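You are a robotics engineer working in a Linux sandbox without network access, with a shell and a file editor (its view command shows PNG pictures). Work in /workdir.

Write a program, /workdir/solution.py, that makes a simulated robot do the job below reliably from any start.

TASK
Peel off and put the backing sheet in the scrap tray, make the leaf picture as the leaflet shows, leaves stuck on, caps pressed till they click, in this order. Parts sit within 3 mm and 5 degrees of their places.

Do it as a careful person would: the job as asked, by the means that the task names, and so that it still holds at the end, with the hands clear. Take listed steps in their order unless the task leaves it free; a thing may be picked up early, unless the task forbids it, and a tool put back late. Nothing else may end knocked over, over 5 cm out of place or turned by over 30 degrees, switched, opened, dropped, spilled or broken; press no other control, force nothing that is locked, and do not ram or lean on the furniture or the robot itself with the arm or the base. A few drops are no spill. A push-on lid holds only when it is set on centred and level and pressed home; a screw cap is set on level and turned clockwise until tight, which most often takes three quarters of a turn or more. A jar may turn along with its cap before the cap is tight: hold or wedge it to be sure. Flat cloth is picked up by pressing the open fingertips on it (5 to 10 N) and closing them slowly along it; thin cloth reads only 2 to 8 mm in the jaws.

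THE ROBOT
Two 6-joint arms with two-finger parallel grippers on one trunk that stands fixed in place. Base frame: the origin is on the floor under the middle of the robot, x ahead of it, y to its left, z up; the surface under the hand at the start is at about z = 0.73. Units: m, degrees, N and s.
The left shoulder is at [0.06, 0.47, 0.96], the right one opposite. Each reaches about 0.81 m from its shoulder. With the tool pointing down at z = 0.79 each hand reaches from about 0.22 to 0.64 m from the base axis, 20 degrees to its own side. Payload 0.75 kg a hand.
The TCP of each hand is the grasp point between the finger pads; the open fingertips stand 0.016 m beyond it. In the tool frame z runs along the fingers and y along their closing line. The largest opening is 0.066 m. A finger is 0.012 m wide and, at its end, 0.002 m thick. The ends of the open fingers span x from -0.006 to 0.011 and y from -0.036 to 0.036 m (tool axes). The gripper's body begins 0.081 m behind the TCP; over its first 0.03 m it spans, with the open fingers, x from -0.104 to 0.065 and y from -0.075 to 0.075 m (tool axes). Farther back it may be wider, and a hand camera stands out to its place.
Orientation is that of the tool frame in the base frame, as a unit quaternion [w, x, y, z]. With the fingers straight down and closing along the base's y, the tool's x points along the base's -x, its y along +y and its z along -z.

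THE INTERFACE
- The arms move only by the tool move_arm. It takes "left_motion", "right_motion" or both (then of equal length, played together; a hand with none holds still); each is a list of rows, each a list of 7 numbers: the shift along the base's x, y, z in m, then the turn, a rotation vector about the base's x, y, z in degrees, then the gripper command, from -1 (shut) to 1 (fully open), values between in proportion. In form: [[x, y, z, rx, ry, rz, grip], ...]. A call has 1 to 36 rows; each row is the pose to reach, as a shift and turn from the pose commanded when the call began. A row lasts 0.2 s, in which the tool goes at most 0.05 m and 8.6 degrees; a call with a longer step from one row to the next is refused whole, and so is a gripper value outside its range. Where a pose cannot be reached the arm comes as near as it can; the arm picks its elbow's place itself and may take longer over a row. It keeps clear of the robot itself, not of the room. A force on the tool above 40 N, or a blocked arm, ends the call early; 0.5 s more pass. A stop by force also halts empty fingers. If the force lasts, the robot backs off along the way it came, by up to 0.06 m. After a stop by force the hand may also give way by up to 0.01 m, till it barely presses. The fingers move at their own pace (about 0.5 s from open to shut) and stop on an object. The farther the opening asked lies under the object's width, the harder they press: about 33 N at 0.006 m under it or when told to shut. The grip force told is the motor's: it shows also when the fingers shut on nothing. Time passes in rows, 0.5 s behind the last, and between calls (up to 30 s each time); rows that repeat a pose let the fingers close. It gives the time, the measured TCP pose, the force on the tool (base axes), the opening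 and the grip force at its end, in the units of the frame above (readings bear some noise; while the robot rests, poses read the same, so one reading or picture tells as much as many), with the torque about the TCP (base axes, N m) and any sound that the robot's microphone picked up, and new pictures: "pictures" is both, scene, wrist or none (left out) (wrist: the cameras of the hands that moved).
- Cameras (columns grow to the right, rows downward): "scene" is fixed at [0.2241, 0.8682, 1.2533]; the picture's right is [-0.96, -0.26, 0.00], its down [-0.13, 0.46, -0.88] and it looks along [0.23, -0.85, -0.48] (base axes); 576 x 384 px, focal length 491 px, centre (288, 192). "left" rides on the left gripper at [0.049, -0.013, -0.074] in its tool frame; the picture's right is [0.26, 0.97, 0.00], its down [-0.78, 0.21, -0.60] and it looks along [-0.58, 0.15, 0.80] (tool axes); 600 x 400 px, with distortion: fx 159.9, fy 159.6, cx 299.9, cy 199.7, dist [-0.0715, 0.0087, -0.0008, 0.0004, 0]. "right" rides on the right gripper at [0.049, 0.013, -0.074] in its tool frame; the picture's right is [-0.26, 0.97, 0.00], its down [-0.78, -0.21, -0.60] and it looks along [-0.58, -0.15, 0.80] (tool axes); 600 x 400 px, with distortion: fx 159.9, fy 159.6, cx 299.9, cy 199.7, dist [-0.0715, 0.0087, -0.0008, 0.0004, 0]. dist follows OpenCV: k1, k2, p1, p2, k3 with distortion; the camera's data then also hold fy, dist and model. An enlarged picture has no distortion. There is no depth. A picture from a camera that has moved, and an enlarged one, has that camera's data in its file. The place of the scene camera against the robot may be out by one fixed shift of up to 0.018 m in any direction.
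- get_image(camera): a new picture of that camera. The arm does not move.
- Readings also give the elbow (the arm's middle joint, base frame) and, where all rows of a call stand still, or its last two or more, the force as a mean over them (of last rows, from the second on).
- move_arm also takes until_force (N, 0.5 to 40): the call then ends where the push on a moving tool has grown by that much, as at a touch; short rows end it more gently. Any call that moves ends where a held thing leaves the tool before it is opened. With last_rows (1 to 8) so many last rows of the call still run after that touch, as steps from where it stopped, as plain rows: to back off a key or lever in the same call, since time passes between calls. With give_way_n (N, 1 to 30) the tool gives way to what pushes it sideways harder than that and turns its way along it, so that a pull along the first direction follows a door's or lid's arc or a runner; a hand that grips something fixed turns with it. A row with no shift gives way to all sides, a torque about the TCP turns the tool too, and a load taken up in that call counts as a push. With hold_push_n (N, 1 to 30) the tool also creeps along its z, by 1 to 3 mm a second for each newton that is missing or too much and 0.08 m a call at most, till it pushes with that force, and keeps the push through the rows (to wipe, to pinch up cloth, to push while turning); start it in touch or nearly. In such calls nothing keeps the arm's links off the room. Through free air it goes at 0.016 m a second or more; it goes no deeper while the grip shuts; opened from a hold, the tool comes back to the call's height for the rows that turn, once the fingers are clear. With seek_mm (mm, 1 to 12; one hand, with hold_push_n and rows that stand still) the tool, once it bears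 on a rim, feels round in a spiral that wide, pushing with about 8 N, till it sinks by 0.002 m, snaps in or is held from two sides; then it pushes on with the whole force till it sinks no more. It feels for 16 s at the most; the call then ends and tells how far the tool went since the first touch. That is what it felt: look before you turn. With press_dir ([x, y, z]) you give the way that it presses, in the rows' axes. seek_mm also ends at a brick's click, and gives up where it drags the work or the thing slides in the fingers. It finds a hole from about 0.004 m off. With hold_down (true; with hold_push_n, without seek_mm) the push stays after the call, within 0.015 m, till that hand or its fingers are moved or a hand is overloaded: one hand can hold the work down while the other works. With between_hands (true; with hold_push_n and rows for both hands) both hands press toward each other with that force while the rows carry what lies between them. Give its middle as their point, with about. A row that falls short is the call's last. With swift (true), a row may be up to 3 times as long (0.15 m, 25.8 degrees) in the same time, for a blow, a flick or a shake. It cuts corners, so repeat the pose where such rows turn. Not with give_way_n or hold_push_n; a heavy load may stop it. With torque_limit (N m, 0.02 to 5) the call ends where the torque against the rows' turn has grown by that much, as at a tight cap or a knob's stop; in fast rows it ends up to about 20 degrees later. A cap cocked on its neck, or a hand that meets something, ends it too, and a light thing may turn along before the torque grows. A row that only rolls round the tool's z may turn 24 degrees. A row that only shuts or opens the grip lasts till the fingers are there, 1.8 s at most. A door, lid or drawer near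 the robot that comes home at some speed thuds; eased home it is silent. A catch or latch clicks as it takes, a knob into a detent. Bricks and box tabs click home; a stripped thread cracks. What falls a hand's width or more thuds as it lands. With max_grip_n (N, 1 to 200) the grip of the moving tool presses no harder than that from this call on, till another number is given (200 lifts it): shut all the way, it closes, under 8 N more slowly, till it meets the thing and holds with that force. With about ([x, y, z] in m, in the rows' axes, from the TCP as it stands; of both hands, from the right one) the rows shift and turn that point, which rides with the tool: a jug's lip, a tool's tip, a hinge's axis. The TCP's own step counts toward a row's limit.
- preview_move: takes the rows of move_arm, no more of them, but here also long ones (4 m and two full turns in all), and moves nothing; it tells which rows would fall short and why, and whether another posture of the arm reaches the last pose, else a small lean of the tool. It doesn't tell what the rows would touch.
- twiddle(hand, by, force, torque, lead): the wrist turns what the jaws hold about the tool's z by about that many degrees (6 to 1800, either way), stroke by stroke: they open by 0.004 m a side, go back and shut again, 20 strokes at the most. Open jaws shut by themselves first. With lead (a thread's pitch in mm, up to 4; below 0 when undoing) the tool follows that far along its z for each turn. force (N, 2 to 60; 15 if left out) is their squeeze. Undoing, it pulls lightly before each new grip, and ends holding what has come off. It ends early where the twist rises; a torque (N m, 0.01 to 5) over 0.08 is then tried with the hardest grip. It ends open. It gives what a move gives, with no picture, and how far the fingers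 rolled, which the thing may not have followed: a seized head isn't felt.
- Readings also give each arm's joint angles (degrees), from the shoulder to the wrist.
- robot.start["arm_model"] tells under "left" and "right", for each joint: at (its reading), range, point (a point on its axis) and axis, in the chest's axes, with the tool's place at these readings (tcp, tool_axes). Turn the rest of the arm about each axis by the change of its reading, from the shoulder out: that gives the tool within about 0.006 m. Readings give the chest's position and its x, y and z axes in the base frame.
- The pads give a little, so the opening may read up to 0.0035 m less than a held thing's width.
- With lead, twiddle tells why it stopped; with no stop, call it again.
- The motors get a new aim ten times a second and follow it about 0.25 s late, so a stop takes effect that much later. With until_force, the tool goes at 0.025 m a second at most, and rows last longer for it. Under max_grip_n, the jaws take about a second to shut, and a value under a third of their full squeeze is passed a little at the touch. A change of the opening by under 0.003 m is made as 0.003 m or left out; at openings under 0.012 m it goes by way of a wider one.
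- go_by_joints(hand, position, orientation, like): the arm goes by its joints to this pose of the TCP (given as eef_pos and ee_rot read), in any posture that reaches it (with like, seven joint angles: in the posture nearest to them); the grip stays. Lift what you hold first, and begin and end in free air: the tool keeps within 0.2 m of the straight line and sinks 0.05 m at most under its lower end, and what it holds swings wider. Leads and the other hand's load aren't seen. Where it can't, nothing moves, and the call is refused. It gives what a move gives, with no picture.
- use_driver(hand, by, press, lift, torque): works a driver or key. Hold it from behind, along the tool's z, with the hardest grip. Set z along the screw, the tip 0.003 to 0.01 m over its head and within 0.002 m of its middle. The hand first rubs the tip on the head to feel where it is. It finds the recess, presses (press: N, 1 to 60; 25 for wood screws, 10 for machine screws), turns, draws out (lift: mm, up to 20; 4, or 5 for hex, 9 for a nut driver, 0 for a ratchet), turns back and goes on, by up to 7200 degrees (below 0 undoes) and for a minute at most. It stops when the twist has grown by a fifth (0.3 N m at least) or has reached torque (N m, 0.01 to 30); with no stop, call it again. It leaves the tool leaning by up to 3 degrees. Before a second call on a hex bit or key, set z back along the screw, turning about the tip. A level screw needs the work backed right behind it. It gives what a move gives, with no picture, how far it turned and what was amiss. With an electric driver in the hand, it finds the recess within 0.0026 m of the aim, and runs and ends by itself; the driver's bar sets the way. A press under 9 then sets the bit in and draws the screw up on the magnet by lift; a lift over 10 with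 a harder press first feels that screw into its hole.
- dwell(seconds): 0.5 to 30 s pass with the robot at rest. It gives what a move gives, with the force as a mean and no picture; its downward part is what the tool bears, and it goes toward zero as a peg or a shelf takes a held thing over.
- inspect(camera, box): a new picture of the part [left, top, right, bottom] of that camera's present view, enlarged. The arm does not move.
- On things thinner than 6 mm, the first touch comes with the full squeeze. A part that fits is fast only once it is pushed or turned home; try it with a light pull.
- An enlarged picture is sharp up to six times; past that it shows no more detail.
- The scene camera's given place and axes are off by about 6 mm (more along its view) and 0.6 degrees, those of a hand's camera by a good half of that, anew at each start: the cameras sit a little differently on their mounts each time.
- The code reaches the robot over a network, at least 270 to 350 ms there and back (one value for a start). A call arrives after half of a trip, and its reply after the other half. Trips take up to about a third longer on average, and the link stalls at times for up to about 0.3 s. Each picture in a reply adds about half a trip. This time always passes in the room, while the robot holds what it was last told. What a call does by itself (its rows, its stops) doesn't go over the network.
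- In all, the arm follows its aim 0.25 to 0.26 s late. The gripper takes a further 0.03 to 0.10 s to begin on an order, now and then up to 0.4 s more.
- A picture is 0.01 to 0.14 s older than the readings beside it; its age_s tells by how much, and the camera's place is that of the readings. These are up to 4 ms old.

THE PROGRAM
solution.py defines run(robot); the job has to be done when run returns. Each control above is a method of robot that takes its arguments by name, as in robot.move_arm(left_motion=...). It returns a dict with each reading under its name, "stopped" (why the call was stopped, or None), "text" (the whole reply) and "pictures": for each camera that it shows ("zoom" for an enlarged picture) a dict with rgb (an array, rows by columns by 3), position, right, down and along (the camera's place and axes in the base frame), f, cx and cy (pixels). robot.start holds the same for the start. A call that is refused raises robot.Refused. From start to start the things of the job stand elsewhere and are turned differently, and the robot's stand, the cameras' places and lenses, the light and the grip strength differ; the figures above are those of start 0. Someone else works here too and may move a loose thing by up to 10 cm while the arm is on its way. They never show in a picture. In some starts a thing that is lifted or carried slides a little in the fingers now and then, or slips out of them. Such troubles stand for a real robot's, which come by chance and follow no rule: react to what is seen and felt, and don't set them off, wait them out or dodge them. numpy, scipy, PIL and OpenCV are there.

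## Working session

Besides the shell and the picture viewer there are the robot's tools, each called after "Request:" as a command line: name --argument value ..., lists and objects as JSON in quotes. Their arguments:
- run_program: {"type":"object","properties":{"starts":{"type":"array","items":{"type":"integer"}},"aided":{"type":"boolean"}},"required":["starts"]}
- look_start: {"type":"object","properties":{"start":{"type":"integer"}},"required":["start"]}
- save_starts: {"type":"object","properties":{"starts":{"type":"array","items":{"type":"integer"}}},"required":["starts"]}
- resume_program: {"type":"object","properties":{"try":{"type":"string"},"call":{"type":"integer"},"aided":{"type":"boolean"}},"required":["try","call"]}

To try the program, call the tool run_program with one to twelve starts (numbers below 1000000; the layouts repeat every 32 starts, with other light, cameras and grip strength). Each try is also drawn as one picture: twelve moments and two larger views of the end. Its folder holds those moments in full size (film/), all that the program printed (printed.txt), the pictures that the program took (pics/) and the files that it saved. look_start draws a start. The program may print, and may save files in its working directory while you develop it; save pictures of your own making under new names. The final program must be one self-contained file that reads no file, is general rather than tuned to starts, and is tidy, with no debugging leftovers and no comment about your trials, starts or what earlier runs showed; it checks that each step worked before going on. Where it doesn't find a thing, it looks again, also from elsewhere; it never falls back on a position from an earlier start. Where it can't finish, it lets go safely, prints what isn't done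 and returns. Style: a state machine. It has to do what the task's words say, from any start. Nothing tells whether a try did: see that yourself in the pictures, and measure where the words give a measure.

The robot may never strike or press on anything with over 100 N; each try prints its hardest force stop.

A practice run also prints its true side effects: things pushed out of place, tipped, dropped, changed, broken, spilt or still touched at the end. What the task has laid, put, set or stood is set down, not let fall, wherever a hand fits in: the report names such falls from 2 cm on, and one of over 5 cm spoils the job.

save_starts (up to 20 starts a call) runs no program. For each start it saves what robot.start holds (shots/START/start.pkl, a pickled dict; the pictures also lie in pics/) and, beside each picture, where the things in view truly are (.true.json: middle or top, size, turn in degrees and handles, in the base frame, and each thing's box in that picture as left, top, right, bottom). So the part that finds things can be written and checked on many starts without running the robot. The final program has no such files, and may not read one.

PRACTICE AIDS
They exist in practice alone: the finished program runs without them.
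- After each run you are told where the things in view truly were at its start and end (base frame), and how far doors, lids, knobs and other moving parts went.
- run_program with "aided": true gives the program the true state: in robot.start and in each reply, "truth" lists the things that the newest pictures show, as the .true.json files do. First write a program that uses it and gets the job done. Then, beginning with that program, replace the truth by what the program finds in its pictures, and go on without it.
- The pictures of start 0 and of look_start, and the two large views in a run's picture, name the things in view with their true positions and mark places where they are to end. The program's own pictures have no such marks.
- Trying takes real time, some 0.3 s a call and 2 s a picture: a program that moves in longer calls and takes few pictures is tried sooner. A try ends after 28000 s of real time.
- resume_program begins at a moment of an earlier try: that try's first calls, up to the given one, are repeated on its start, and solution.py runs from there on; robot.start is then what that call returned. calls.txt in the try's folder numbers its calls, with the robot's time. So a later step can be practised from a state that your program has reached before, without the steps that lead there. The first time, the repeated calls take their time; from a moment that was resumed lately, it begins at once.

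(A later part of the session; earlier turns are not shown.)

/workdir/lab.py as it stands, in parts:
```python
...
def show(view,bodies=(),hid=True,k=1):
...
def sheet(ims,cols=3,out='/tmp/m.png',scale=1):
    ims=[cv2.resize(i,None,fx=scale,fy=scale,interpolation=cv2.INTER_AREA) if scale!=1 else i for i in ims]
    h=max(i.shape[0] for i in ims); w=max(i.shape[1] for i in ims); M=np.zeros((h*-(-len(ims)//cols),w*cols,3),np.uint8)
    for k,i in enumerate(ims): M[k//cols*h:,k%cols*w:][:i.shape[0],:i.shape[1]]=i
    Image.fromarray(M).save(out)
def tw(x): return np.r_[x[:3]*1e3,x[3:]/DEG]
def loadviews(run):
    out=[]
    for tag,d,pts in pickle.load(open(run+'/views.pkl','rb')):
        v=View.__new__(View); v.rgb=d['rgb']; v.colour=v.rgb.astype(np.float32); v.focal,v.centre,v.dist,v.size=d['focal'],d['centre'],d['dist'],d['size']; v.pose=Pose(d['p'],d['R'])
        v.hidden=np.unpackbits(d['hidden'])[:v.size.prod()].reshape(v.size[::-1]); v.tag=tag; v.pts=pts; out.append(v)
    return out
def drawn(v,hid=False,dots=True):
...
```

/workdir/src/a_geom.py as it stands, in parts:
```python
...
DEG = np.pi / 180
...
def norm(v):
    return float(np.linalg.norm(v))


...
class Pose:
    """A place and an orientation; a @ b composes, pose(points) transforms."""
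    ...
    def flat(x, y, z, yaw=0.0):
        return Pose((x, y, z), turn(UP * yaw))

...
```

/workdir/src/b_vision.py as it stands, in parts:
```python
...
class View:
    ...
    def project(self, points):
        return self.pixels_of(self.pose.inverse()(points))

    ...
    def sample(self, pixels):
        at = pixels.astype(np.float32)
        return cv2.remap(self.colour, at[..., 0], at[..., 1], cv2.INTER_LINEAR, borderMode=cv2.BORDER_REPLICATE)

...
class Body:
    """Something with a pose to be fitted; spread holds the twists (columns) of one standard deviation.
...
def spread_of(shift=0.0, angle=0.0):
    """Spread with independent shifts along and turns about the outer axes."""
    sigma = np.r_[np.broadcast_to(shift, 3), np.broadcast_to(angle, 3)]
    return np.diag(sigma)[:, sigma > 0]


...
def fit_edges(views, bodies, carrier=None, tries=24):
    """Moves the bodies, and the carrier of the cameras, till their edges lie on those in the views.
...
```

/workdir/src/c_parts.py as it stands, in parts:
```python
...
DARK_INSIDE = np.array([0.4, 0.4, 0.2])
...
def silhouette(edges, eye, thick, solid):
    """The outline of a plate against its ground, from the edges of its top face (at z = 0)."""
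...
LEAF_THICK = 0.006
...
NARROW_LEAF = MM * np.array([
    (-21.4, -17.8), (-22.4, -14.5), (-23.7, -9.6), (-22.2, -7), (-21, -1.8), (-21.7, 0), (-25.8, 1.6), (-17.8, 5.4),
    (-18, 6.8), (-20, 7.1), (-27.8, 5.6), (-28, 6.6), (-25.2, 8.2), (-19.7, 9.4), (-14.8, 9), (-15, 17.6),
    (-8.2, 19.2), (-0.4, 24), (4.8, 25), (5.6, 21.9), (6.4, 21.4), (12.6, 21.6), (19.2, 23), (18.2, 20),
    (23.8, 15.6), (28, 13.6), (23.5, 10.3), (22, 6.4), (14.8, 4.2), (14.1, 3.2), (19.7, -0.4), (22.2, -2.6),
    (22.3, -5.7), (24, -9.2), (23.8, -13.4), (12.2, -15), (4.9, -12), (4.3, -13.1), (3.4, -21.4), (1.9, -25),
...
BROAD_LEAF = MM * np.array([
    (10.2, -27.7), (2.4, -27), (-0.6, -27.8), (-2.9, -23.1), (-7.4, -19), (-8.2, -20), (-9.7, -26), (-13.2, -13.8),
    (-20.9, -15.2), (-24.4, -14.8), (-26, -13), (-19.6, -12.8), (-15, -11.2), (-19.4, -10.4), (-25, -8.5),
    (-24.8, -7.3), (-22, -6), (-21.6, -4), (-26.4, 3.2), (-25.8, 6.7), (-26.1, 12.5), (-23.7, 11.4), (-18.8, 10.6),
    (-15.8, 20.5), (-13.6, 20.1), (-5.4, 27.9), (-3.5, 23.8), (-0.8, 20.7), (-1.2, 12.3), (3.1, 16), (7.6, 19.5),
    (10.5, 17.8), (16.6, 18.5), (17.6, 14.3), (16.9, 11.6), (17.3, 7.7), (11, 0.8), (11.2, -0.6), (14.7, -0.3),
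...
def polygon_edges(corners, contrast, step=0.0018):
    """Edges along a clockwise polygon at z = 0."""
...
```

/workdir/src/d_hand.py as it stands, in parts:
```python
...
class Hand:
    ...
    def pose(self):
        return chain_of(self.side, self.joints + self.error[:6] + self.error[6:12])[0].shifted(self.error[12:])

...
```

```bash
cd /workdir; cat dbg.py exp.py lab.py; cat t8.py; ls runs | tail -20
```

```text
# ======== dev helpers
import pickle, time
np.set_printoptions(precision=2, suppress=True, linewidth=220)
def pr(*a): print(*a, file=open('out.txt', 'a'))
def tw(x): return np.r_[x[:3] * 1e3, x[3:] / DEG]
def tru(r, *names):
    T = r.get('truth') or []
    if isinstance(T, dict): T = T.get('things', T)
    return [(t['name'][:7], t['centre'], t['yaw'], t['tilt']) for t in T if 'centre' in t and any(n in t['name'] for n in names)]
MOT = []
_play0 = Hand._play
def _play1(self, aims, **o):
    q0, a0 = self.joints, self.aim
    r = _play0(self, aims, **o)
    MOT.append(dict(side=self.side, q0=q0, a0=a0, aims=np.array(aims), q=self.joints, F=np.r_[self.reading('contact_force'), self.reading('ft_torque')], t=r['time_s'], qr=self.reading('joint angles'), stop=r['stopped']))
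    extra = [l for l in r['text'].split('\n') if not l.startswith(('left_', 'right_', 'chest', 'time_s', 'left joints', 'right joints'))]
    if extra or r['stopped']: pr('   REPLY', r['time_s'], extra, r['stopped'])
    return r
Hand._play = _play1
VIEWS = []
def keep(tag, view, *bodies):
    VIEWS.append((tag, dict(rgb=view.rgb, focal=view.focal, centre=view.centre, dist=view.dist, size=view.size, p=view.pose.p, R=view.pose.R, hidden=np.packbits(view.hidden)),
                  [b.shape(b.pose.inverse()(view.pose.p)).placed(b.pose).points for b in bodies]))
def dump():
    pickle.dump(MOT, open('mot.pkl', 'wb')); pickle.dump(VIEWS, open('views.pkl', 'wb'))
def true_P(robot):
    t = [t for t in robot.start['truth'] if t['name'] == 'picture work board'][0] if isinstance(robot.start['truth'], list) else [t for t in robot.start['truth']['things'] if t['name'] == 'picture work board'][0]
    return Pose.flat(t['centre'][0] + 0.06, t['centre'][1], PANEL_Z)
def tpose(r, name, k=0):
    T = r['truth']; T = T.get('things', T) if isinstance(T, dict) else T
    t = [t for t in T if t['name'] == name and 'centre' in t][k]
    return Pose.flat(*t['centre'], (t['yaw'] + 90) * DEG)
def setup(robot, P):
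    link = Link(robot); L, R = Hand(link, 'left'), Hand(link, 'right')
    W = dict(mat=Body(P, None, mat_shape), panel=Body(P, lying(.0005, .003), panel_shape), frame=Body(Pose.flat(*(P.p + [0, .25, .001]), 2 * DEG), lying(.001, .01), frame_shape))
    for (name, outline, _, _), y, yaw in zip(DESIGN, (.045, .135, -.135, -.045), (-12, 15, 8, -20)):
        e = polygon_edges(outline, DARK_INSIDE); W[name] = Body(Pose.flat(P.p[0] - .17, P.p[1] + y, .753, yaw * DEG), lying(.002, 3 * DEG), lambda eye, e=e: e); W[name].outline = outline
    return link, L, R, W
def park(h): h.move(Pose((0.28, SHOULDER[h.side][1] * 0.95, 0.98), tool_axes(0)), step=0.04)
def look(h, W, tag, focus=None, names=None, size=0.034):
    B = [W[n] for n in (names or W)]; p0 = h.pose
    v = [h.picture()]
    if focus is not None: v.append(h.zoom(focus.pose(np.c_[CORNERS * size, np.zeros(4)])))
    h.fit(v, B); keep(tag, v[-1], *B)
    pr(tag, 'hand', tw(h.pose - p0), ' '.join('%s %.2f/%d' % (n, W[n].match, W[n].in_sight) for n in (names or W) if W[n].in_sight > 10))
def run(robot):
    P = Pose.flat(.51, .022, PANEL_Z); link, L, R, W = setup(robot, P); park(R); h = L
    h.move(tips_at(P.p + [-.1, .08, .12], 0), step=.04); look(h, W, 'first'); pr(h.calibrate(), tw(h.mount.pose - nominal_mount(h.side))); look(h, W, 'again')
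    for name in ('red', 'green'):
        leaf = W[name]
        for head in (-105, -75, -45, -15, 15, 45):
            g = tips_at(leaf.pose.p - UP * 0.004, head * DEG, 0)
            h.move(g.raised(.03)); leaf.spread = lying(.003, 8 * DEG); look(h, W, name, leaf); l0 = leaf.pose
            g = tips_at(leaf.pose.p - UP * 0.004, head * DEG, 0)
            h.move(g.raised(.003)); ok = h.settle(g, across=.0015, angle=2 * DEG)
            h.open_to(0); gap = h.gap; leaf.spread = spread_of(.003, 5 * DEG); look(h, W, name + ' held', leaf)
            loc = (h.pose.inverse() @ leaf.pose)(np.c_[leaf.outline, np.zeros(len(leaf.outline))]); dense = (h.pose.inverse() @ leaf.pose)(leaf.shape(0).points); loc = np.vstack([loc, dense])
            band = loc[np.abs(loc[:, 0] - .0034) < .0055]
            pr('  RES', name, head, ok, 'gap', gap, h.reading('grasp_force'), 'moved', tw(leaf.pose - l0), 'band y', band[:, 1].min() * 1e3, band[:, 1].max() * 1e3, 'hull', loc[:, 1].min() * 1e3, loc[:, 1].max() * 1e3)
            h.open_to(OPENING); leaf.pose = Pose.flat(*leaf.pose.p[:2], .753, leaf.pose.yaw); h.move(g.raised(.03))
    dump()
import glob,pickle,json,time
for _f in sorted(glob.glob('/workdir/src/[a-y]_*.py')): exec(compile(open(_f).read(),_f,'exec'))
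from PIL import Image
np.set_printoptions(precision=2,suppress=True,linewidth=200)
def readpose(r,h):
    q=r[h+'_ee_rot']; return Pose(r[h+'_eef_pos'],Rotation.from_quat([*q[1:],q[0]]).as_matrix())
def show(view,bodies=(),hid=True,k=1):
    im=view.rgb.copy()
    if hid:
        cs,_=cv2.findContours(view.hidden,cv2.RETR_LIST,cv2.CHAIN_APPROX_SIMPLE); cv2.drawContours(im,cs,-1,(0,120,255))
    if k!=1: im=cv2.resize(im,None,fx=k,fy=k,interpolation=cv2.INTER_CUBIC)
    for b,col in zip(bodies,[(255,0,255),(0,255,0),(255,255,0),(0,255,255),(255,0,0)]*3):
        e=b.shape(b.pose.inverse()(view.pose.p)).placed(b.pose); uv=view.project(e.points)
        for u in (uv[view.shows(uv)]+0.5)*k-0.5: cv2.circle(im,(int(u[0]*8+.5),int(u[1]*8+.5)),7,col,-1,cv2.LINE_AA,3)
    return im
def sheet(ims,cols=3,out='/tmp/m.png',scale=1):
    ims=[cv2.resize(i,None,fx=scale,fy=scale,interpolation=cv2.INTER_AREA) if scale!=1 else i for i in ims]
    h=max(i.shape[0] for i in ims); w=max(i.shape[1] for i in ims); M=np.zeros((h*-(-len(ims)//cols),w*cols,3),np.uint8)
    for k,i in enumerate(ims): M[k//cols*h:,k%cols*w:][:i.shape[0],:i.shape[1]]=i
    Image.fromarray(M).save(out)
def tw(x): return np.r_[x[:3]*1e3,x[3:]/DEG]
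def loadviews(run):
    out=[]
    for tag,d,pts in pickle.load(open(run+'/views.pkl','rb')):
        v=View.__new__(View); v.rgb=d['rgb']; v.colour=v.rgb.astype(np.float32); v.focal,v.centre,v.dist,v.size=d['focal'],d['centre'],d['dist'],d['size']; v.pose=Pose(d['p'],d['R'])
        v.hidden=np.unpackbits(d['hidden'])[:v.size.prod()].reshape(v.size[::-1]); v.tag=tag; v.pts=pts; out.append(v)
    return out
def drawn(v,hid=False,dots=True):
    im=v.rgb.copy()
    if hid: cv2.drawContours(im,cv2.findContours(v.hidden,cv2.RETR_LIST,cv2.CHAIN_APPROX_SIMPLE)[0],-1,(0,120,255))
    for p,col in zip(v.pts*dots,[(255,0,255),(0,255,0),(255,255,0),(0,255,255),(255,0,0)]*5):
        uv=v.project(p)
        for u in uv[v.shows(uv)]: cv2.circle(im,(int(u[0]*8+.5),int(u[1]*8+.5)),6,col,-1,cv2.LINE_AA,3)
    cv2.putText(im,str(v.tag),(4,14),0,.5,(0,0,0),3); cv2.putText(im,str(v.tag),(4,14),0,.5,(255,255,255),1)
    return im
from lab import *
def dense(c,step=.0002):
    P=[];N=[]
    for a,b in zip(c,np.roll(c,-1,0)):
        n=max(1,int(norm(b-a)/step)); P.append(a+(b-a)*np.arange(n)[:,None]/n); t=unit(b-a); N.append(np.tile([-t[1],t[0]],(n,1)))
    return np.vstack(P),np.vstack(N)
def slope(c,w):
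    P,N=dense(c); TH=np.arange(0,180,2.); X=np.arange(-20,20.1,.5)*MM; S=np.zeros((len(TH),len(X)))
    for i,th in enumerate(TH):
        R=turn(UP*th*DEG)[:2,:2]; p=P@R; n=N@R
        inb=np.abs(p[None,:,0]-X[:,None])<w
        a=np.where(inb,p[:,1],-1).argmax(1); b=np.where(inb,p[:,1],1).argmin(1)
        line=unit(p[a]-p[b]); worst=0
        for k,s in ((a,1),(b,-1)):
            edge=np.abs(p[k,0]-X)>w-.00025; nn=np.where(edge[:,None],n[k],[0,s])
            worst=np.maximum(worst,np.arccos(np.clip((nn*line*s).sum(1),-1,1)))
        S[i]=worst/DEG
    return S
from scipy.ndimage import maximum_filter
ims=[]
for c in (NARROW_LEAF,BROAD_LEAF):
    S=slope(c,.0052); M=maximum_filter(S,(3,9),mode='nearest')
    for A in (S,M):
        im=cv2.applyColorMap(np.clip(A/60*255,0,255).astype(np.uint8),cv2.COLORMAP_JET)[...,::-1]; im=cv2.resize(im,None,fx=5,fy=8,interpolation=0).copy()
        for t in range(0,180,20): cv2.putText(im,str(t),(0,t*4+10),0,.5,(255,255,255))
        ims.append(im)
    print([(int(t),int(M[t//2,12:-12].min()),(M[t//2,12:-12].argmin()-28)/2) for t in range(0,180,6)])
    if c is BROAD_LEAF: print('fail case',S[45,32:49])
sheet(ims,4)
004_start0
005_start1
006_start1
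006_start6
006_start7
007_start1
008_start1
009_start1
010_start1
011_start0
011_start1
012_start0
013_start0
013_start1
013_start2
014_start0
015_start0
016_start0
017_start0
018_start1
```

View /workdir/start0/pics/000_scene.png

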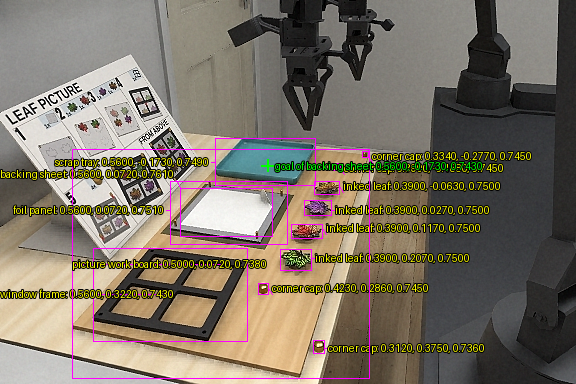

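```bash
cd /workdir; cat tab.py; ls shots/1 shots/1/pics; cat shots/1/pics/000_left.true.json | head -c 3500; ls runs/018_start1 runs/018_start1/film; cat runs/018_start1/out.txt | head -40
```

```text
import json,pickle,numpy as np,glob
for s in range(32):
    th={}
    for c in ['scene','left','right']:
        try: T=json.load(open(f'shots/{s}/pics/000_{c}.true.json'))['things']
        except: continue
        for t in T:
            if 'centre' in t: th[(t['name'],tuple(t['centre']))]=t
    d=pickle.load(open(f'shots/{s}/start.pkl','rb'))
    print('==',s,'L',d['left_eef_pos'],'R',d['right_eef_pos'],'cam',d['pictures']['scene']['position'], d['pictures']['scene']['f'])
    by={}
    for (n,c),t in th.items(): by.setdefault(n,[]).append((c,t['yaw']))
    for n in sorted(by): print('   ',n,' '.join(f"{list(c)}/{y:.0f}" for c,y in sorted(by[n],key=lambda a:a[0][1])))
shots/1:
pics
start.pkl

shots/1/pics:
000_left.json
000_left.png
000_left.true.json
000_right.json
000_right.png
000_right.true.json
000_scene.json
000_scene.png
000_scene.true.json
{"time_s": 0.0, "things": [{"name": "backing sheet", "centre": [0.51, 0.022, 0.761], "size": [0.154, 0.154, 0.03], "yaw": -90.0, "tilt": 0, "foot_top_z": [0.746, 0.776], "box": [224, 160, 264, 213]}, {"name": "scrap tray", "top": [0.51, -0.223, 0.743], "size": [0.194, 0.194], "yaw": -90.0}, {"name": "inked leaf", "centre": [0.34, 0.067, 0.75], "size": [0.05, 0.056, 0.006], "yaw": -102.0, "tilt": 0, "foot_top_z": [0.747, 0.753], "box": [240, 104, 265, 136]}, {"name": "inked leaf", "centre": [0.34, 0.157, 0.75], "size": [0.056, 0.053, 0.006], "yaw": -75.0, "tilt": 0, "foot_top_z": [0.747, 0.753], "box": [284, 115, 310, 141]}, {"name": "inked leaf", "centre": [0.34, -0.113, 0.75], "size": [0.056, 0.053, 0.006], "yaw": -82.0, "tilt":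 0, "foot_top_z": [0.747, 0.753], "box": [146, 83, 180, 117]}, {"name": "inked leaf", "centre": [0.34, -0.023, 0.75], "size": [0.05, 0.056, 0.006], "yaw": -110.0, "tilt": 0, "foot_top_z": [0.747, 0.753], "box": [193, 93, 222, 125]}, {"name": "window frame", "centre": [0.51, 0.272, 0.743], "size": [0.184, 0.184, 0.008], "yaw": -88.0, "tilt": 0, "foot_top_z": [0.739, 0.747], "box": [286, 164, 367, 229]}, {"name": "corner cap", "centre": [0.296, 0.395, 0.736], "size": [0.015, 0.015, 0.012], "yaw": 39.0, "tilt": 0, "foot_top_z": [0.73, 0.742], "box": [397, 129, 406, 137]}, {"name": "corner cap", "centre": [0.282, 0.346, 0.745], "size": [0.015, 0.015, 0.012], "yaw": 40.0, "tilt": 0, "foot_top_z": [0.739, 0.751], "box": [384, 117, 393, 125]}, {"name": "corner cap", "centre": [0.282, -0.037, 0.745], "size": [0.015, 0.015, 0.012], "yaw": -29.0, "tilt": 0, "foot_top_z": [0.739, 0.751], "box": [195, 69, 207, 79]}, {"name": "corner cap", "centre": [0.386, -0.296, 0.745], "size": [0.015, 0.015, 0.012], "yaw": 148.0, "tilt": 0, "foot_top_z": [0.739, 0.751], "box": [77, 105, 91, 114]}, {"name": "picture work board", "centre": [0.45, 0.022, 0.738], "size": [0.72, 0.35, 0.017], "yaw": -90.0, "tilt": 0, "foot_top_z": [0.73, 0.747], "box": [14, 21, 404, 232]}, {"name": "foil panel", "centre": [0.51, 0.022, 0.751], "size": [0.184, 0.184, 0.021], "yaw": -90.0, "tilt": 0, "foot_top_z": [0.74, 0.761], "box": [190, 141, 272, 218]}, {"name": "scrap tray", "centre": [0.51, -0.223, 0.749], "size": [0.2, 0.2, 0.02], "yaw": -90.0, "tilt": 0, "foot_top_z": [0.739, 0.759], "box": [71, 114, 174, 166]}]}runs/018_start1:
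calls.txt
film
film.png
mot.pkl
out.txt
pics
printed.txt
solution.py
views.pkl

runs/018_start1/film:
00_0s.png
01_12s.png
02_29s.png
03_41s.png
04_53s.png
05_71s.png
06_83s.png
07_103s.png
08_116s.png
09_131s.png
10_155s.png
11_166s.png
first hand [ 3.18  5.64 -1.08  0.09  1.71 -1.64] mat 0.94/146 panel 0.97/169 frame 0.88/225 red 0.19/99 green 0.48/111 orange 0.31/42 purple 0.39/74
True [-2.01  1.03  1.96 -0.15 -0.1   0.11]
again hand [-1.41 -1.03  1.63 -0.13  0.13  0.09] mat 0.92/147 panel 0.93/169 frame 0.85/227 red 0.17/99 green 0.47/111 orange 0.19/41 purple 0.35/72
red hand [-1.62  0.63  0.45  0.16  0.16 -0.21] mat 0.95/77 panel 0.83/98 red 0.44/198 green 0.17/50 orange 0.30/111 purple 0.41/99
red held hand [-0.59  0.18 -0.09 -0.08  0.07 -0.13] mat 0.92/49 panel 0.68/71 red 0.44/170 green 0.39/23 orange 0.34/111 purple 0.34/99
  RES red -105 True gap 0.0495 32.3 moved [ 2.   -2.63 -0.71 -0.71  1.48 -3.29] band y -24.99509246827075 25.372455467606684 hull -24.99509246827075 31.008432012826432
red hand [-0.71 -0.1   0.3  -0.07  0.09 -0.08] mat 0.95/112 panel 0.83/151 frame 0.64/76 red 0.50/198 green 0.27/59 orange 0.28/111 purple 0.37/99
red held hand [-0.23  0.09  0.03 -0.21 -0.11 -0.08] mat 0.93/105 panel 0.78/113 frame 0.84/28 red 0.47/172 green 0.42/41 orange 0.36/87 purple 0.32/95
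  RES red -75 True gap 0.0569 33.4 moved [-2.78 -0.54  0.03 -0.58  0.89 -0.28] band y -29.132873427477588 29.35723279759433 hull -29.132873427477588 29.35723279759433
red hand [-0.94 -0.08  0.89 -0.22  0.23  0.09] mat 0.86/103 panel 0.64/141 frame 0.75/184 red 0.48/198 green 0.38/111 purple 0.21/41
red held hand [-0.75 -0.43  0.45 -0.12  0.14 -0.03] mat 0.81/45 panel 0.68/126 frame 0.68/109 red 0.49/177 green 0.45/111
  RES red -45 True gap 0.0532 33.7 moved [-1.51 -1.95 -0.15 -0.2  -0.36 -0.4 ] band y -26.521043601231074 27.486683226560395 hull -28.115030460795317 27.486683226560395
red hand [-0.27 -0.22  0.28 -0.04  0.01  0.09] mat 0.95/99 panel 0.63/206 frame 0.90/36 red 0.52/198 green 0.45/119 purple 0.28/38
red held hand [-0.79 -0.16  0.42 -0.02 -0.    0.  ] mat 0.96/36 panel 0.51/148 frame 0.95/23 red 0.46/171 green 0.39/108
  RES red -15 True gap 0.0487 32.7 moved [ 0.31  0.69  0.17  0.61 -0.27  0.19] band y -24.49527923672534 25.249403509281258 hull -24.49527923672534 25.49787643507973
red hand [ 0.02  1.19 -0.47  0.18 -0.09 -0.26] mat 0.93/82 panel 0.62/116 frame 0.73/202 red 0.50/198 green 0.21/59 orange 0.19/27 purple 0.39/119
red held hand [-0.26  0.25  0.1  -0.02 -0.08 -0.3 ] mat 0.86/74 panel 0.75/90 frame 0.76/109 red 0.47/147 purple 0.36/100
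  RES red 15 True gap 0.0405 33.3 moved [0.22 0.32 0.34 1.65 1.97 2.91] band y -21.98208549198599 21.09556288450108 hull -24.491409524284613 21.09556288450108
red hand [-0.65 -0.41  0.02 -0.03 -0.02 -0.01] mat 0.88/102 panel 0.83/97 frame 0.70/380 red 0.40/198 green 0.44/65 purple 0.30/56
red held hand [-0.09  0.42 -0.55  0.02 -0.11 -0.13] mat 0.88/45 panel 0.80/34 frame 0.71/331 red 0.44/159 green 0.35/38 purple 0.41/40
  RES red 45 True gap 0.0482 33.2 moved [-2.51  2.57 -0.75  0.67 -0.69  1.36] band y -24.48325874503955 25.020610084600484 hull -24.48325874503955 29.633254155727794
green hand [-1.22 -0.06  0.01 -0.06  0.26  0.06] mat 0.84/88 panel 0.83/100 frame 0.81/92 red 0.33/99 green 0.44/222 orange 0.36/111 purple 0.30/99
green held hand [-0.75  0.44 -0.11 -0.02  0.01  0.02] mat 0.65/56 panel 0.64/53 frame 0.88/59 red 0.37/99 green 0.46/197 orange 0.31/111 purple 0.26/99
  RES green -105 True gap 0.0542 32.8 moved [-1.23  0.02  0.22  0.32  0.75 -0.47] band y -27.559856112791955 26.962986249299338 hull -27.559856112791955 28.116129236223994
green hand [-0.41 -0.23 -0.07 -0.2   0.09 -0.01] mat 0.95/55 panel 0.60/123 frame 0.77/224 red 0.42/99 green 0.49/222 orange 0.35/111 purple 0.33/99
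green held hand [-0.23  0.02 -0.12 -0.04 -0.06 -0.06] mat 0.92/50 panel 0.62/97 frame 0.75/130 red 0.43/60 green 0.15/181 orange 0.28/37 purple 0.21/53
  RES green -75 True gap 0.0445 32.9 moved [-0.72 -0.61 -0.07  0.55  3.61  2.33] band y -27.55219146670815 24.8213659496717 hull -27.58048654482058 25.46918814908912
green hand [-0.77  0.19  0.5  -0.21 -0.02 -0.21] mat 0.96/94 panel 0.57/240 frame 0.76/175 red 0.29/33 green 0.10/222
green held hand [-0.19 -0.57  0.43 -0.1  -0.08  0.01] panel 0.32/20 frame 0.72/177 green 0.06/129
  RES green -45 True gap 0.0116 33.2 moved [-1.95 -0.64 -0.84 -0.39  0.45  2.95] band y -26.445881586165996 22.580984665073707 hull -26.445881586165996 25.754960489712015
green hand [-0.32  0.04  0.3  -0.08 -0.07  0.  ] mat 0.90/66 panel 0.57/130 frame 0.82/134 red 0.31/48 green 0.11/222
green held hand [-0.53 -0.58 -0.33 -0.08 -0.09 -0.17] frame 0.98/13 red 0.35/38 green 0.04/112 purple 0.31/99
  RES green -15 True gap 0.0067 32.7 moved [-0.42  0.1   0.07  0.39  0.38 -0.18] band y -23.097032405782155 25.353824089945324 hull -26.507992038612645 25.353824089945324
green hand [-0.02  0.09 -0.71  0.1  -0.09 -0.11] mat 0.97/66 panel 0.90/49 frame 0.75/336 red 0.38/99 green 0.09/222 purple 0.34/32
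green held hand [-0.04  0.07  0.07 -0.04 -0.08 -0.26] mat 0.87/22 panel 0.67/70 red 0.32/97 green 0.05/127
  RES green 15 True gap 0.0 25.7 moved [-2.27  0.05 -1.19 -1.59 -0.54 -1.25] band y -26.35629231582946 22.1055889974221 hull -26.35629231582946 26.6926849092925
green hand [-1.21  0.22  0.02  0.09  0.17 -0.06] mat 0.97/24 panel 0.88/29 frame 0.75/314 red 0.27/86 green 0.06/222
green held hand [ 0.06  0.45 -0.45  0.08 -0.04 -0.01] mat 0.92/20 panel 0.55/61 red 0.24/65 green 0.11/120
  RES green 45 True gap 0.0 26.3 moved [ 0.73  0.19 -1.06  0.71  1.72  2.29] band y -29.017657470956912 28.63986890967923 hull -29.017657470956912 28.63986890967923
```

```bash
cd /workdir; cat sim.py; python - <<'E'
from lab import *
V=loadviews('runs/018_start1')
sheet([drawn(V[i],dots=False) for i in (2,3,6,7,14,15)],3)
E
```

```text
import lab
from lab import *
class Fake:
    def __init__(s,seed):
        s.rng=np.random.default_rng(seed); s.cmd=Pose((.37,.19,1.01),tool_axes(0)); s.q=joints_of('left',s.cmd); s.n=np.zeros(6); s.k=1+.08*s.rng.normal(size=6); s.calls=0; s.start=s.read(); s.f=s.q.copy(); s.at=s.cmd.p
    def read(s):
        p=chain_of('left',s.q)[0]; qq=np.roll(Rotation.from_matrix(p.R).as_quat(),1)
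        return {'left_eef_pos':np.round(p.p+s.rng.normal(size=3)*5e-5,4),'left_ee_rot':np.round(qq,3),'stopped':None}
    def move_arm(s,left_motion):
        s.calls+=1; c0=s.cmd; prev=np.zeros(6)
        for r in left_motion+[left_motion[-1]]*3:
            r=np.r_[r[:3],np.array(r[3:6])*DEG]
            for a in (.5,1):
                first=a==.5 and not r is prev and norm(prev)==0
                c=c0.moved(prev+(r-prev)*a); s.cmd=c
                if first and s.rng.random()<.85: s.at=c.p; s.n=s.rng.normal(size=6)*np.r_[[.00062]*3,[.1*DEG]*3]
                s.f+=.5*(joints_of('left',c.moved(s.n))-s.f)
                reach=np.sin(s.q[1]+.2)+np.sin(s.q[1]+s.q[2]); b=np.array([.12,.2+.43*reach,.52,.18,.26,.13])*DEG*s.k
                g=np.array([0,.9*(reach-1.5),.3*(reach-1.5),0,0,0])*DEG
                s.q=np.clip(s.q+(s.f+g-s.q)*.1/22,s.f+g-b,s.f+g+b)
            prev=r
        return s.read()
def at(r,tilt,z,head):
    Rm=tool_axes(head,tilt*DEG); return Pose(SHOULDER['left']*[1,1,0]+r*along(head)+UP*z-Rm@FINGER_TIP,Rm)
def trial(n=60,**kw):
    res=[]
    for seed in range(n):
        f=Fake(seed); L=Hand(Link(f),'left'); rng=np.random.default_rng(seed)
        r=rng.uniform(.45,.69); t=np.interp(r,[.55,.69],[0,32]); head=rng.uniform(-60,-30)*DEG
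        L.move(at(r,t,.86,head),at(r,t,.82,head)); row=[]
        for z in (.82,.814,.811):
            c=f.calls; g=at(r,t,z,head); ok=L.settle(g,**kw); row+=[f.calls-c,ok]
        res.append(row)
    return np.mean(res,0)
if __name__=='__main__':
    print(trial())
    for k,vs in (('SHORT',(0,1,1.5)),('GAIN',(.8,)),('TRUST',(.15,.5,1)),('TRUST_FAR',(.4,1)),('LEFT',(.4,.85))):
        v0=getattr(lab,k)
        for v in vs: setattr(lab,k,v); print(k,v,trial())
        setattr(lab,k,v0)
```

View /tmp/m.png

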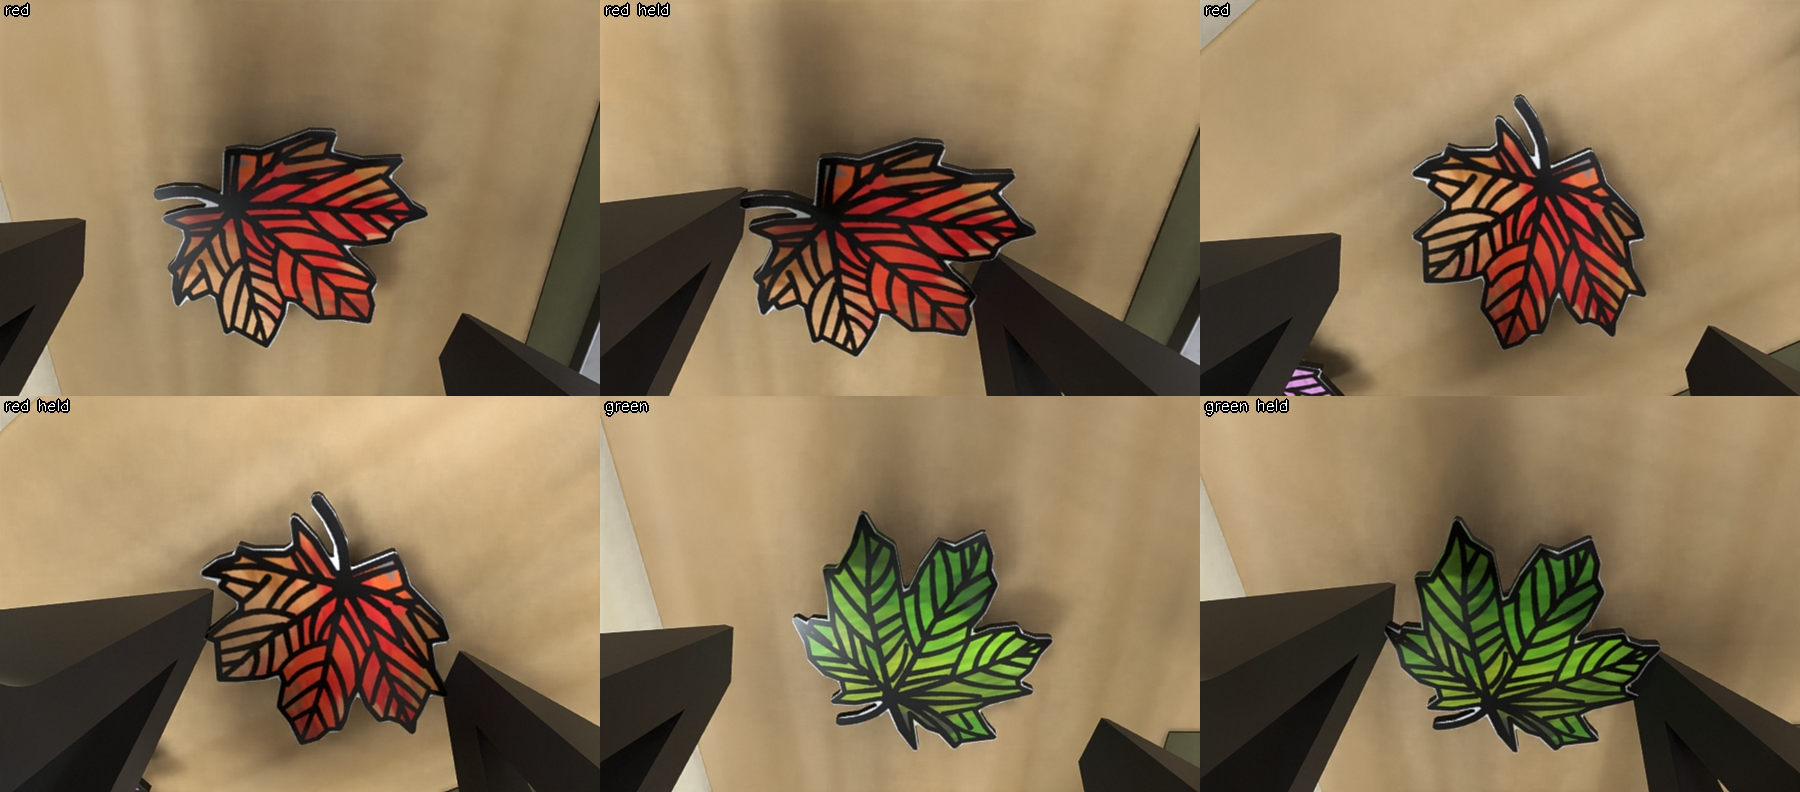

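```bash
cd /workdir; cat >> src/c_parts.py <<'E'


def leaf_shape(outline):
    """The shape of a leaf; its origin is the middle of its top."""
    edges, cell = polygon_edges(outline, DARK_INSIDE), 0.0002
    raster = cv2.fillPoly(np.zeros((400, 400), np.uint8), [np.round(outline / cell + 200).astype(np.int32)], 1)

    def solid(xy):
        column, row = np.clip(np.round(xy / cell + 200), 0, 399).astype(int).T
        return raster[row, column] > 0

    return lambda eye: silhouette(edges, eye, LEAF_THICK, solid)
E
python - <<'E'
from lab import *
V=loadviews('runs/018_start1'); ims=[]
for i,out,y,yaw in ((2,NARROW_LEAF,.067,-12),(3,NARROW_LEAF,.067,-12),(6,NARROW_LEAF,.067,-12),(7,NARROW_LEAF,.067,-12),(14,BROAD_LEAF,.157,15),(15,BROAD_LEAF,.157,15)):
    v=V[i]
    for th in (0.0,.002,.004,.006):
        import lab; lab.LEAF_THICK=th
        b=Body(Pose.flat(.34,y,.753,yaw*DEG),spread_of(.003,(1*DEG,1*DEG,6*DEG)),leaf_shape(out)); p0=b.pose
        fit_edges([v],[b]); print(i,th,tw(b.pose-p0),round(b.match,2),b.in_sight,tw(b.doubt))
    ims.append(show(v,[b],hid=False))
sheet(ims,3)
E
```

```text
2 0.0 [ 0.29 -0.66 -1.05 -0.09 -0.02 -0.03] 0.41 99 [0.07 0.13 0.36 0.58 0.61 0.21]
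2 0.002 [ 0.21 -0.97 -1.61 -0.11  0.13 -0.09] 0.34 99 [0.07 0.13 0.37 0.61 0.64 0.22]
2 0.004 [ 0.25 -0.59 -0.88 -0.28  0.13 -0.12] 0.42 97 [0.07 0.11 0.34 0.61 0.62 0.2 ]
2 0.006 [ 0.19 -1.24 -1.84  0.01  0.4   0.14] 0.41 94 [0.08 0.11 0.32 0.6  0.65 0.21]
3 0.0 [ 2.17 -2.93 -0.64  0.03  0.17 -2.81] 0.37 86 [0.06 0.13 0.27 0.42 0.48 0.22]
3 0.002 [ 2.15 -2.17  0.43  0.03  0.31 -2.86] 0.4 83 [0.07 0.14 0.3  0.45 0.48 0.19]
3 0.004 [ 2.11 -3.13 -0.8  -0.11  0.54 -2.92] 0.41 82 [0.07 0.1  0.25 0.47 0.48 0.2 ]
3 0.006 [ 2.06 -3.97 -1.54  0.4   0.71 -2.56] 0.32 79 [0.08 0.12 0.26 0.49 0.55 0.23]
6 0.0 [-0.53 -3.6  -0.94  0.06 -0.2  -2.49] 0.41 99 [0.13 0.07 0.39 0.57 0.58 0.16]
6 0.002 [-0.22 -3.72 -1.4   0.15 -0.01 -2.66] 0.34 99 [0.13 0.07 0.41 0.67 0.64 0.18]
6 0.004 [-0.79 -3.6  -0.48  0.34 -0.32 -2.34] 0.36 98 [0.13 0.08 0.37 0.61 0.65 0.18]
6 0.006 [-0.69 -3.46 -0.54  0.06 -0.13 -2.48] 0.34 97 [0.15 0.08 0.34 0.59 0.65 0.19]
7 0.0 [ 0.11  2.21 -1.32 -0.21  0.15  3.62] 0.12 86 [0.22 0.15 0.61 0.9  0.81 0.31]
7 0.002 [-0.35 -4.85  1.59  0.04 -0.01 -2.54] 0.2 87 [0.17 0.11 0.54 0.76 0.93 0.25]
7 0.004 [-0.27 -5.24  0.71  0.03 -0.06 -2.75] 0.21 87 [0.21 0.09 0.5  0.82 0.95 0.23]
7 0.006 [ 0.54 -5.32  0.92  0.01  0.02 -2.54] 0.21 86 [0.15 0.1  0.51 0.86 0.94 0.26]
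14 0.0 [-0.13 -0.72 -0.35 -0.09  0.31 -0.01] 0.39 109 [0.06 0.14 0.35 0.49 0.49 0.18]
14 0.002 [-0.35 -1.41 -1.4   0.15  0.49 -0.49] 0.39 109 [0.06 0.14 0.32 0.5  0.5  0.18]
14 0.004 [-0.21 -0.58 -0.12 -0.15  0.07  0.16] 0.4 103 [0.07 0.13 0.31 0.54 0.52 0.19]
14 0.006 [-0.42 -1.21 -0.95  0.22  0.23 -0.22] 0.38 95 [0.08 0.15 0.32 0.57 0.54 0.2 ]
15 0.0 [-1.37 -0.54  0.14  0.16  0.49 -0.24] 0.39 97 [0.05 0.14 0.27 0.37 0.39 0.17]
15 0.002 [-1.62 -1.51 -0.94  0.38  0.56 -0.64] 0.33 95 [0.06 0.15 0.29 0.41 0.43 0.19]
15 0.004 [-1.49 -0.58  0.24  0.51  0.25 -0.13] 0.4 89 [0.06 0.13 0.26 0.42 0.42 0.18]
15 0.006 [-1.73 -1.87 -1.34  0.34  0.41 -0.6 ] 0.33 81 [0.08 0.16 0.32 0.5  0.5  0.21]
```

View /tmp/m.png

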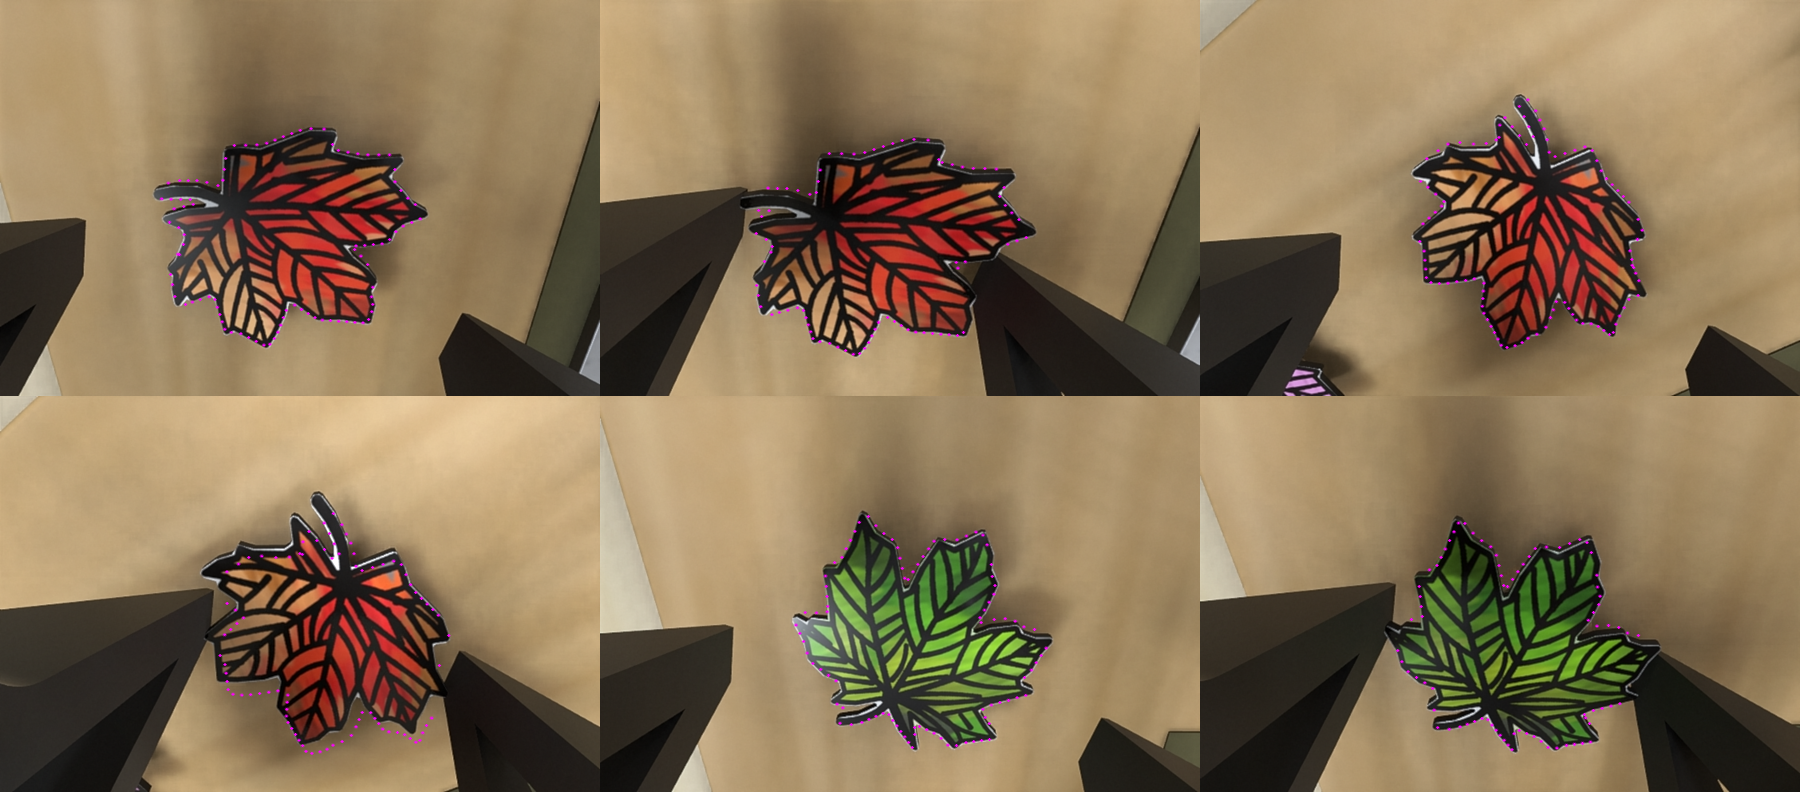

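```bash
cd /workdir; cat > t9.py <<'E'
from lab import *
from scipy.optimize import least_squares
V=loadviews('runs/018_start1')
cell=.0002; g=(np.arange(340)-170)*cell; G=np.stack(list(np.meshgrid(g,g))+[np.zeros((340,340))],-1)
ims=[]
for idx,out,y,yaw in ((range(2,14),NARROW_LEAF,.067,-12),(range(14,17),BROAD_LEAF,.157,15)):
    mask=cv2.erode(cv2.fillPoly(np.zeros((340,340),np.uint8),[np.round(out/cell+170).astype(np.int32)],1),np.ones((7,7)))
    T=None; A=[]; poses=[]
    for i in idx:
        v=V[i]; e=polygon_edges(out,DARK_INSIDE)
        # pose from saved points
        P=[p for p in v.pts if len(p)==len(e.points)]; P=min(P,key=lambda p:norm(p.mean(0)-[.34,y,.753]))
        Rm=Rotation.align_vectors(P-P.mean(0),e.points-e.points.mean(0))[0].as_matrix(); pose=Pose(P.mean(0)-Rm@e.points.mean(0),Rm)
        O=v.sample(v.project(pose(G))); gray=np.log(O.max(2)+20).astype(np.float32)
        if T is None: T=gray; A.append(O); poses.append((i,pose)); continue
        W=np.eye(3,dtype=np.float32)
        try:
            for b in (15,7,3): cc,W=cv2.findTransformECC(T,gray,W,cv2.MOTION_HOMOGRAPHY,(3,100,1e-6),mask,b)
        except Exception as ex: print(i,'fail'); continue
        print(i,round(cc,2),np.round(W[:2].ravel(),3))
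        if cc>.7: A.append(cv2.warpPerspective(O,W,(340,340),flags=cv2.INTER_LINEAR|cv2.WARP_INVERSE_MAP))
    for M in (np.median(A,0),np.max(A,0)):
        im=cv2.resize(M.astype(np.uint8),None,fx=2.5,fy=2.5,interpolation=cv2.INTER_CUBIC)
        cv2.polylines(im,[np.round(((out/cell+170+.5)*2.5-.5)*8).astype(np.int32)],True,(0,255,255),1,cv2.LINE_AA,3); ims.append(im)
sheet(ims,2)
E
python t9.py
```

```text
3 0.98 [ 0.99 -0.01  1.43 -0.01  0.98  2.56]
4 0.95 [ 0.99 -0.    0.97 -0.01  0.99  1.23]
5 0.93 [ 0.98 -0.01  1.46 -0.    0.97  2.44]
6 0.93 [ 1.01 -0.01 -0.66  0.01  0.99 -1.  ]
7 0.9 [ 1.01 -0.   -2.52  0.    1.01 -2.11]
8 0.95 [ 1.01 -0.01 -1.2   0.    1.   -0.93]
9 0.94 [ 1.02 -0.01 -2.7   0.01  1.01 -2.7 ]
10 0.95 [ 1.   -0.01 -0.22 -0.    0.99  0.65]
11 0.93 [ 1.   -0.   -0.98 -0.    0.99  0.85]
12 fail
13 0.85 [ 1.01 -0.01 -0.83  0.    1.   -0.63]
15 0.97 [ 0.99 -0.01  1.14 -0.    1.    0.03]
16 0.9 [ 0.99 -0.    1.05 -0.    0.99  0.94]
```

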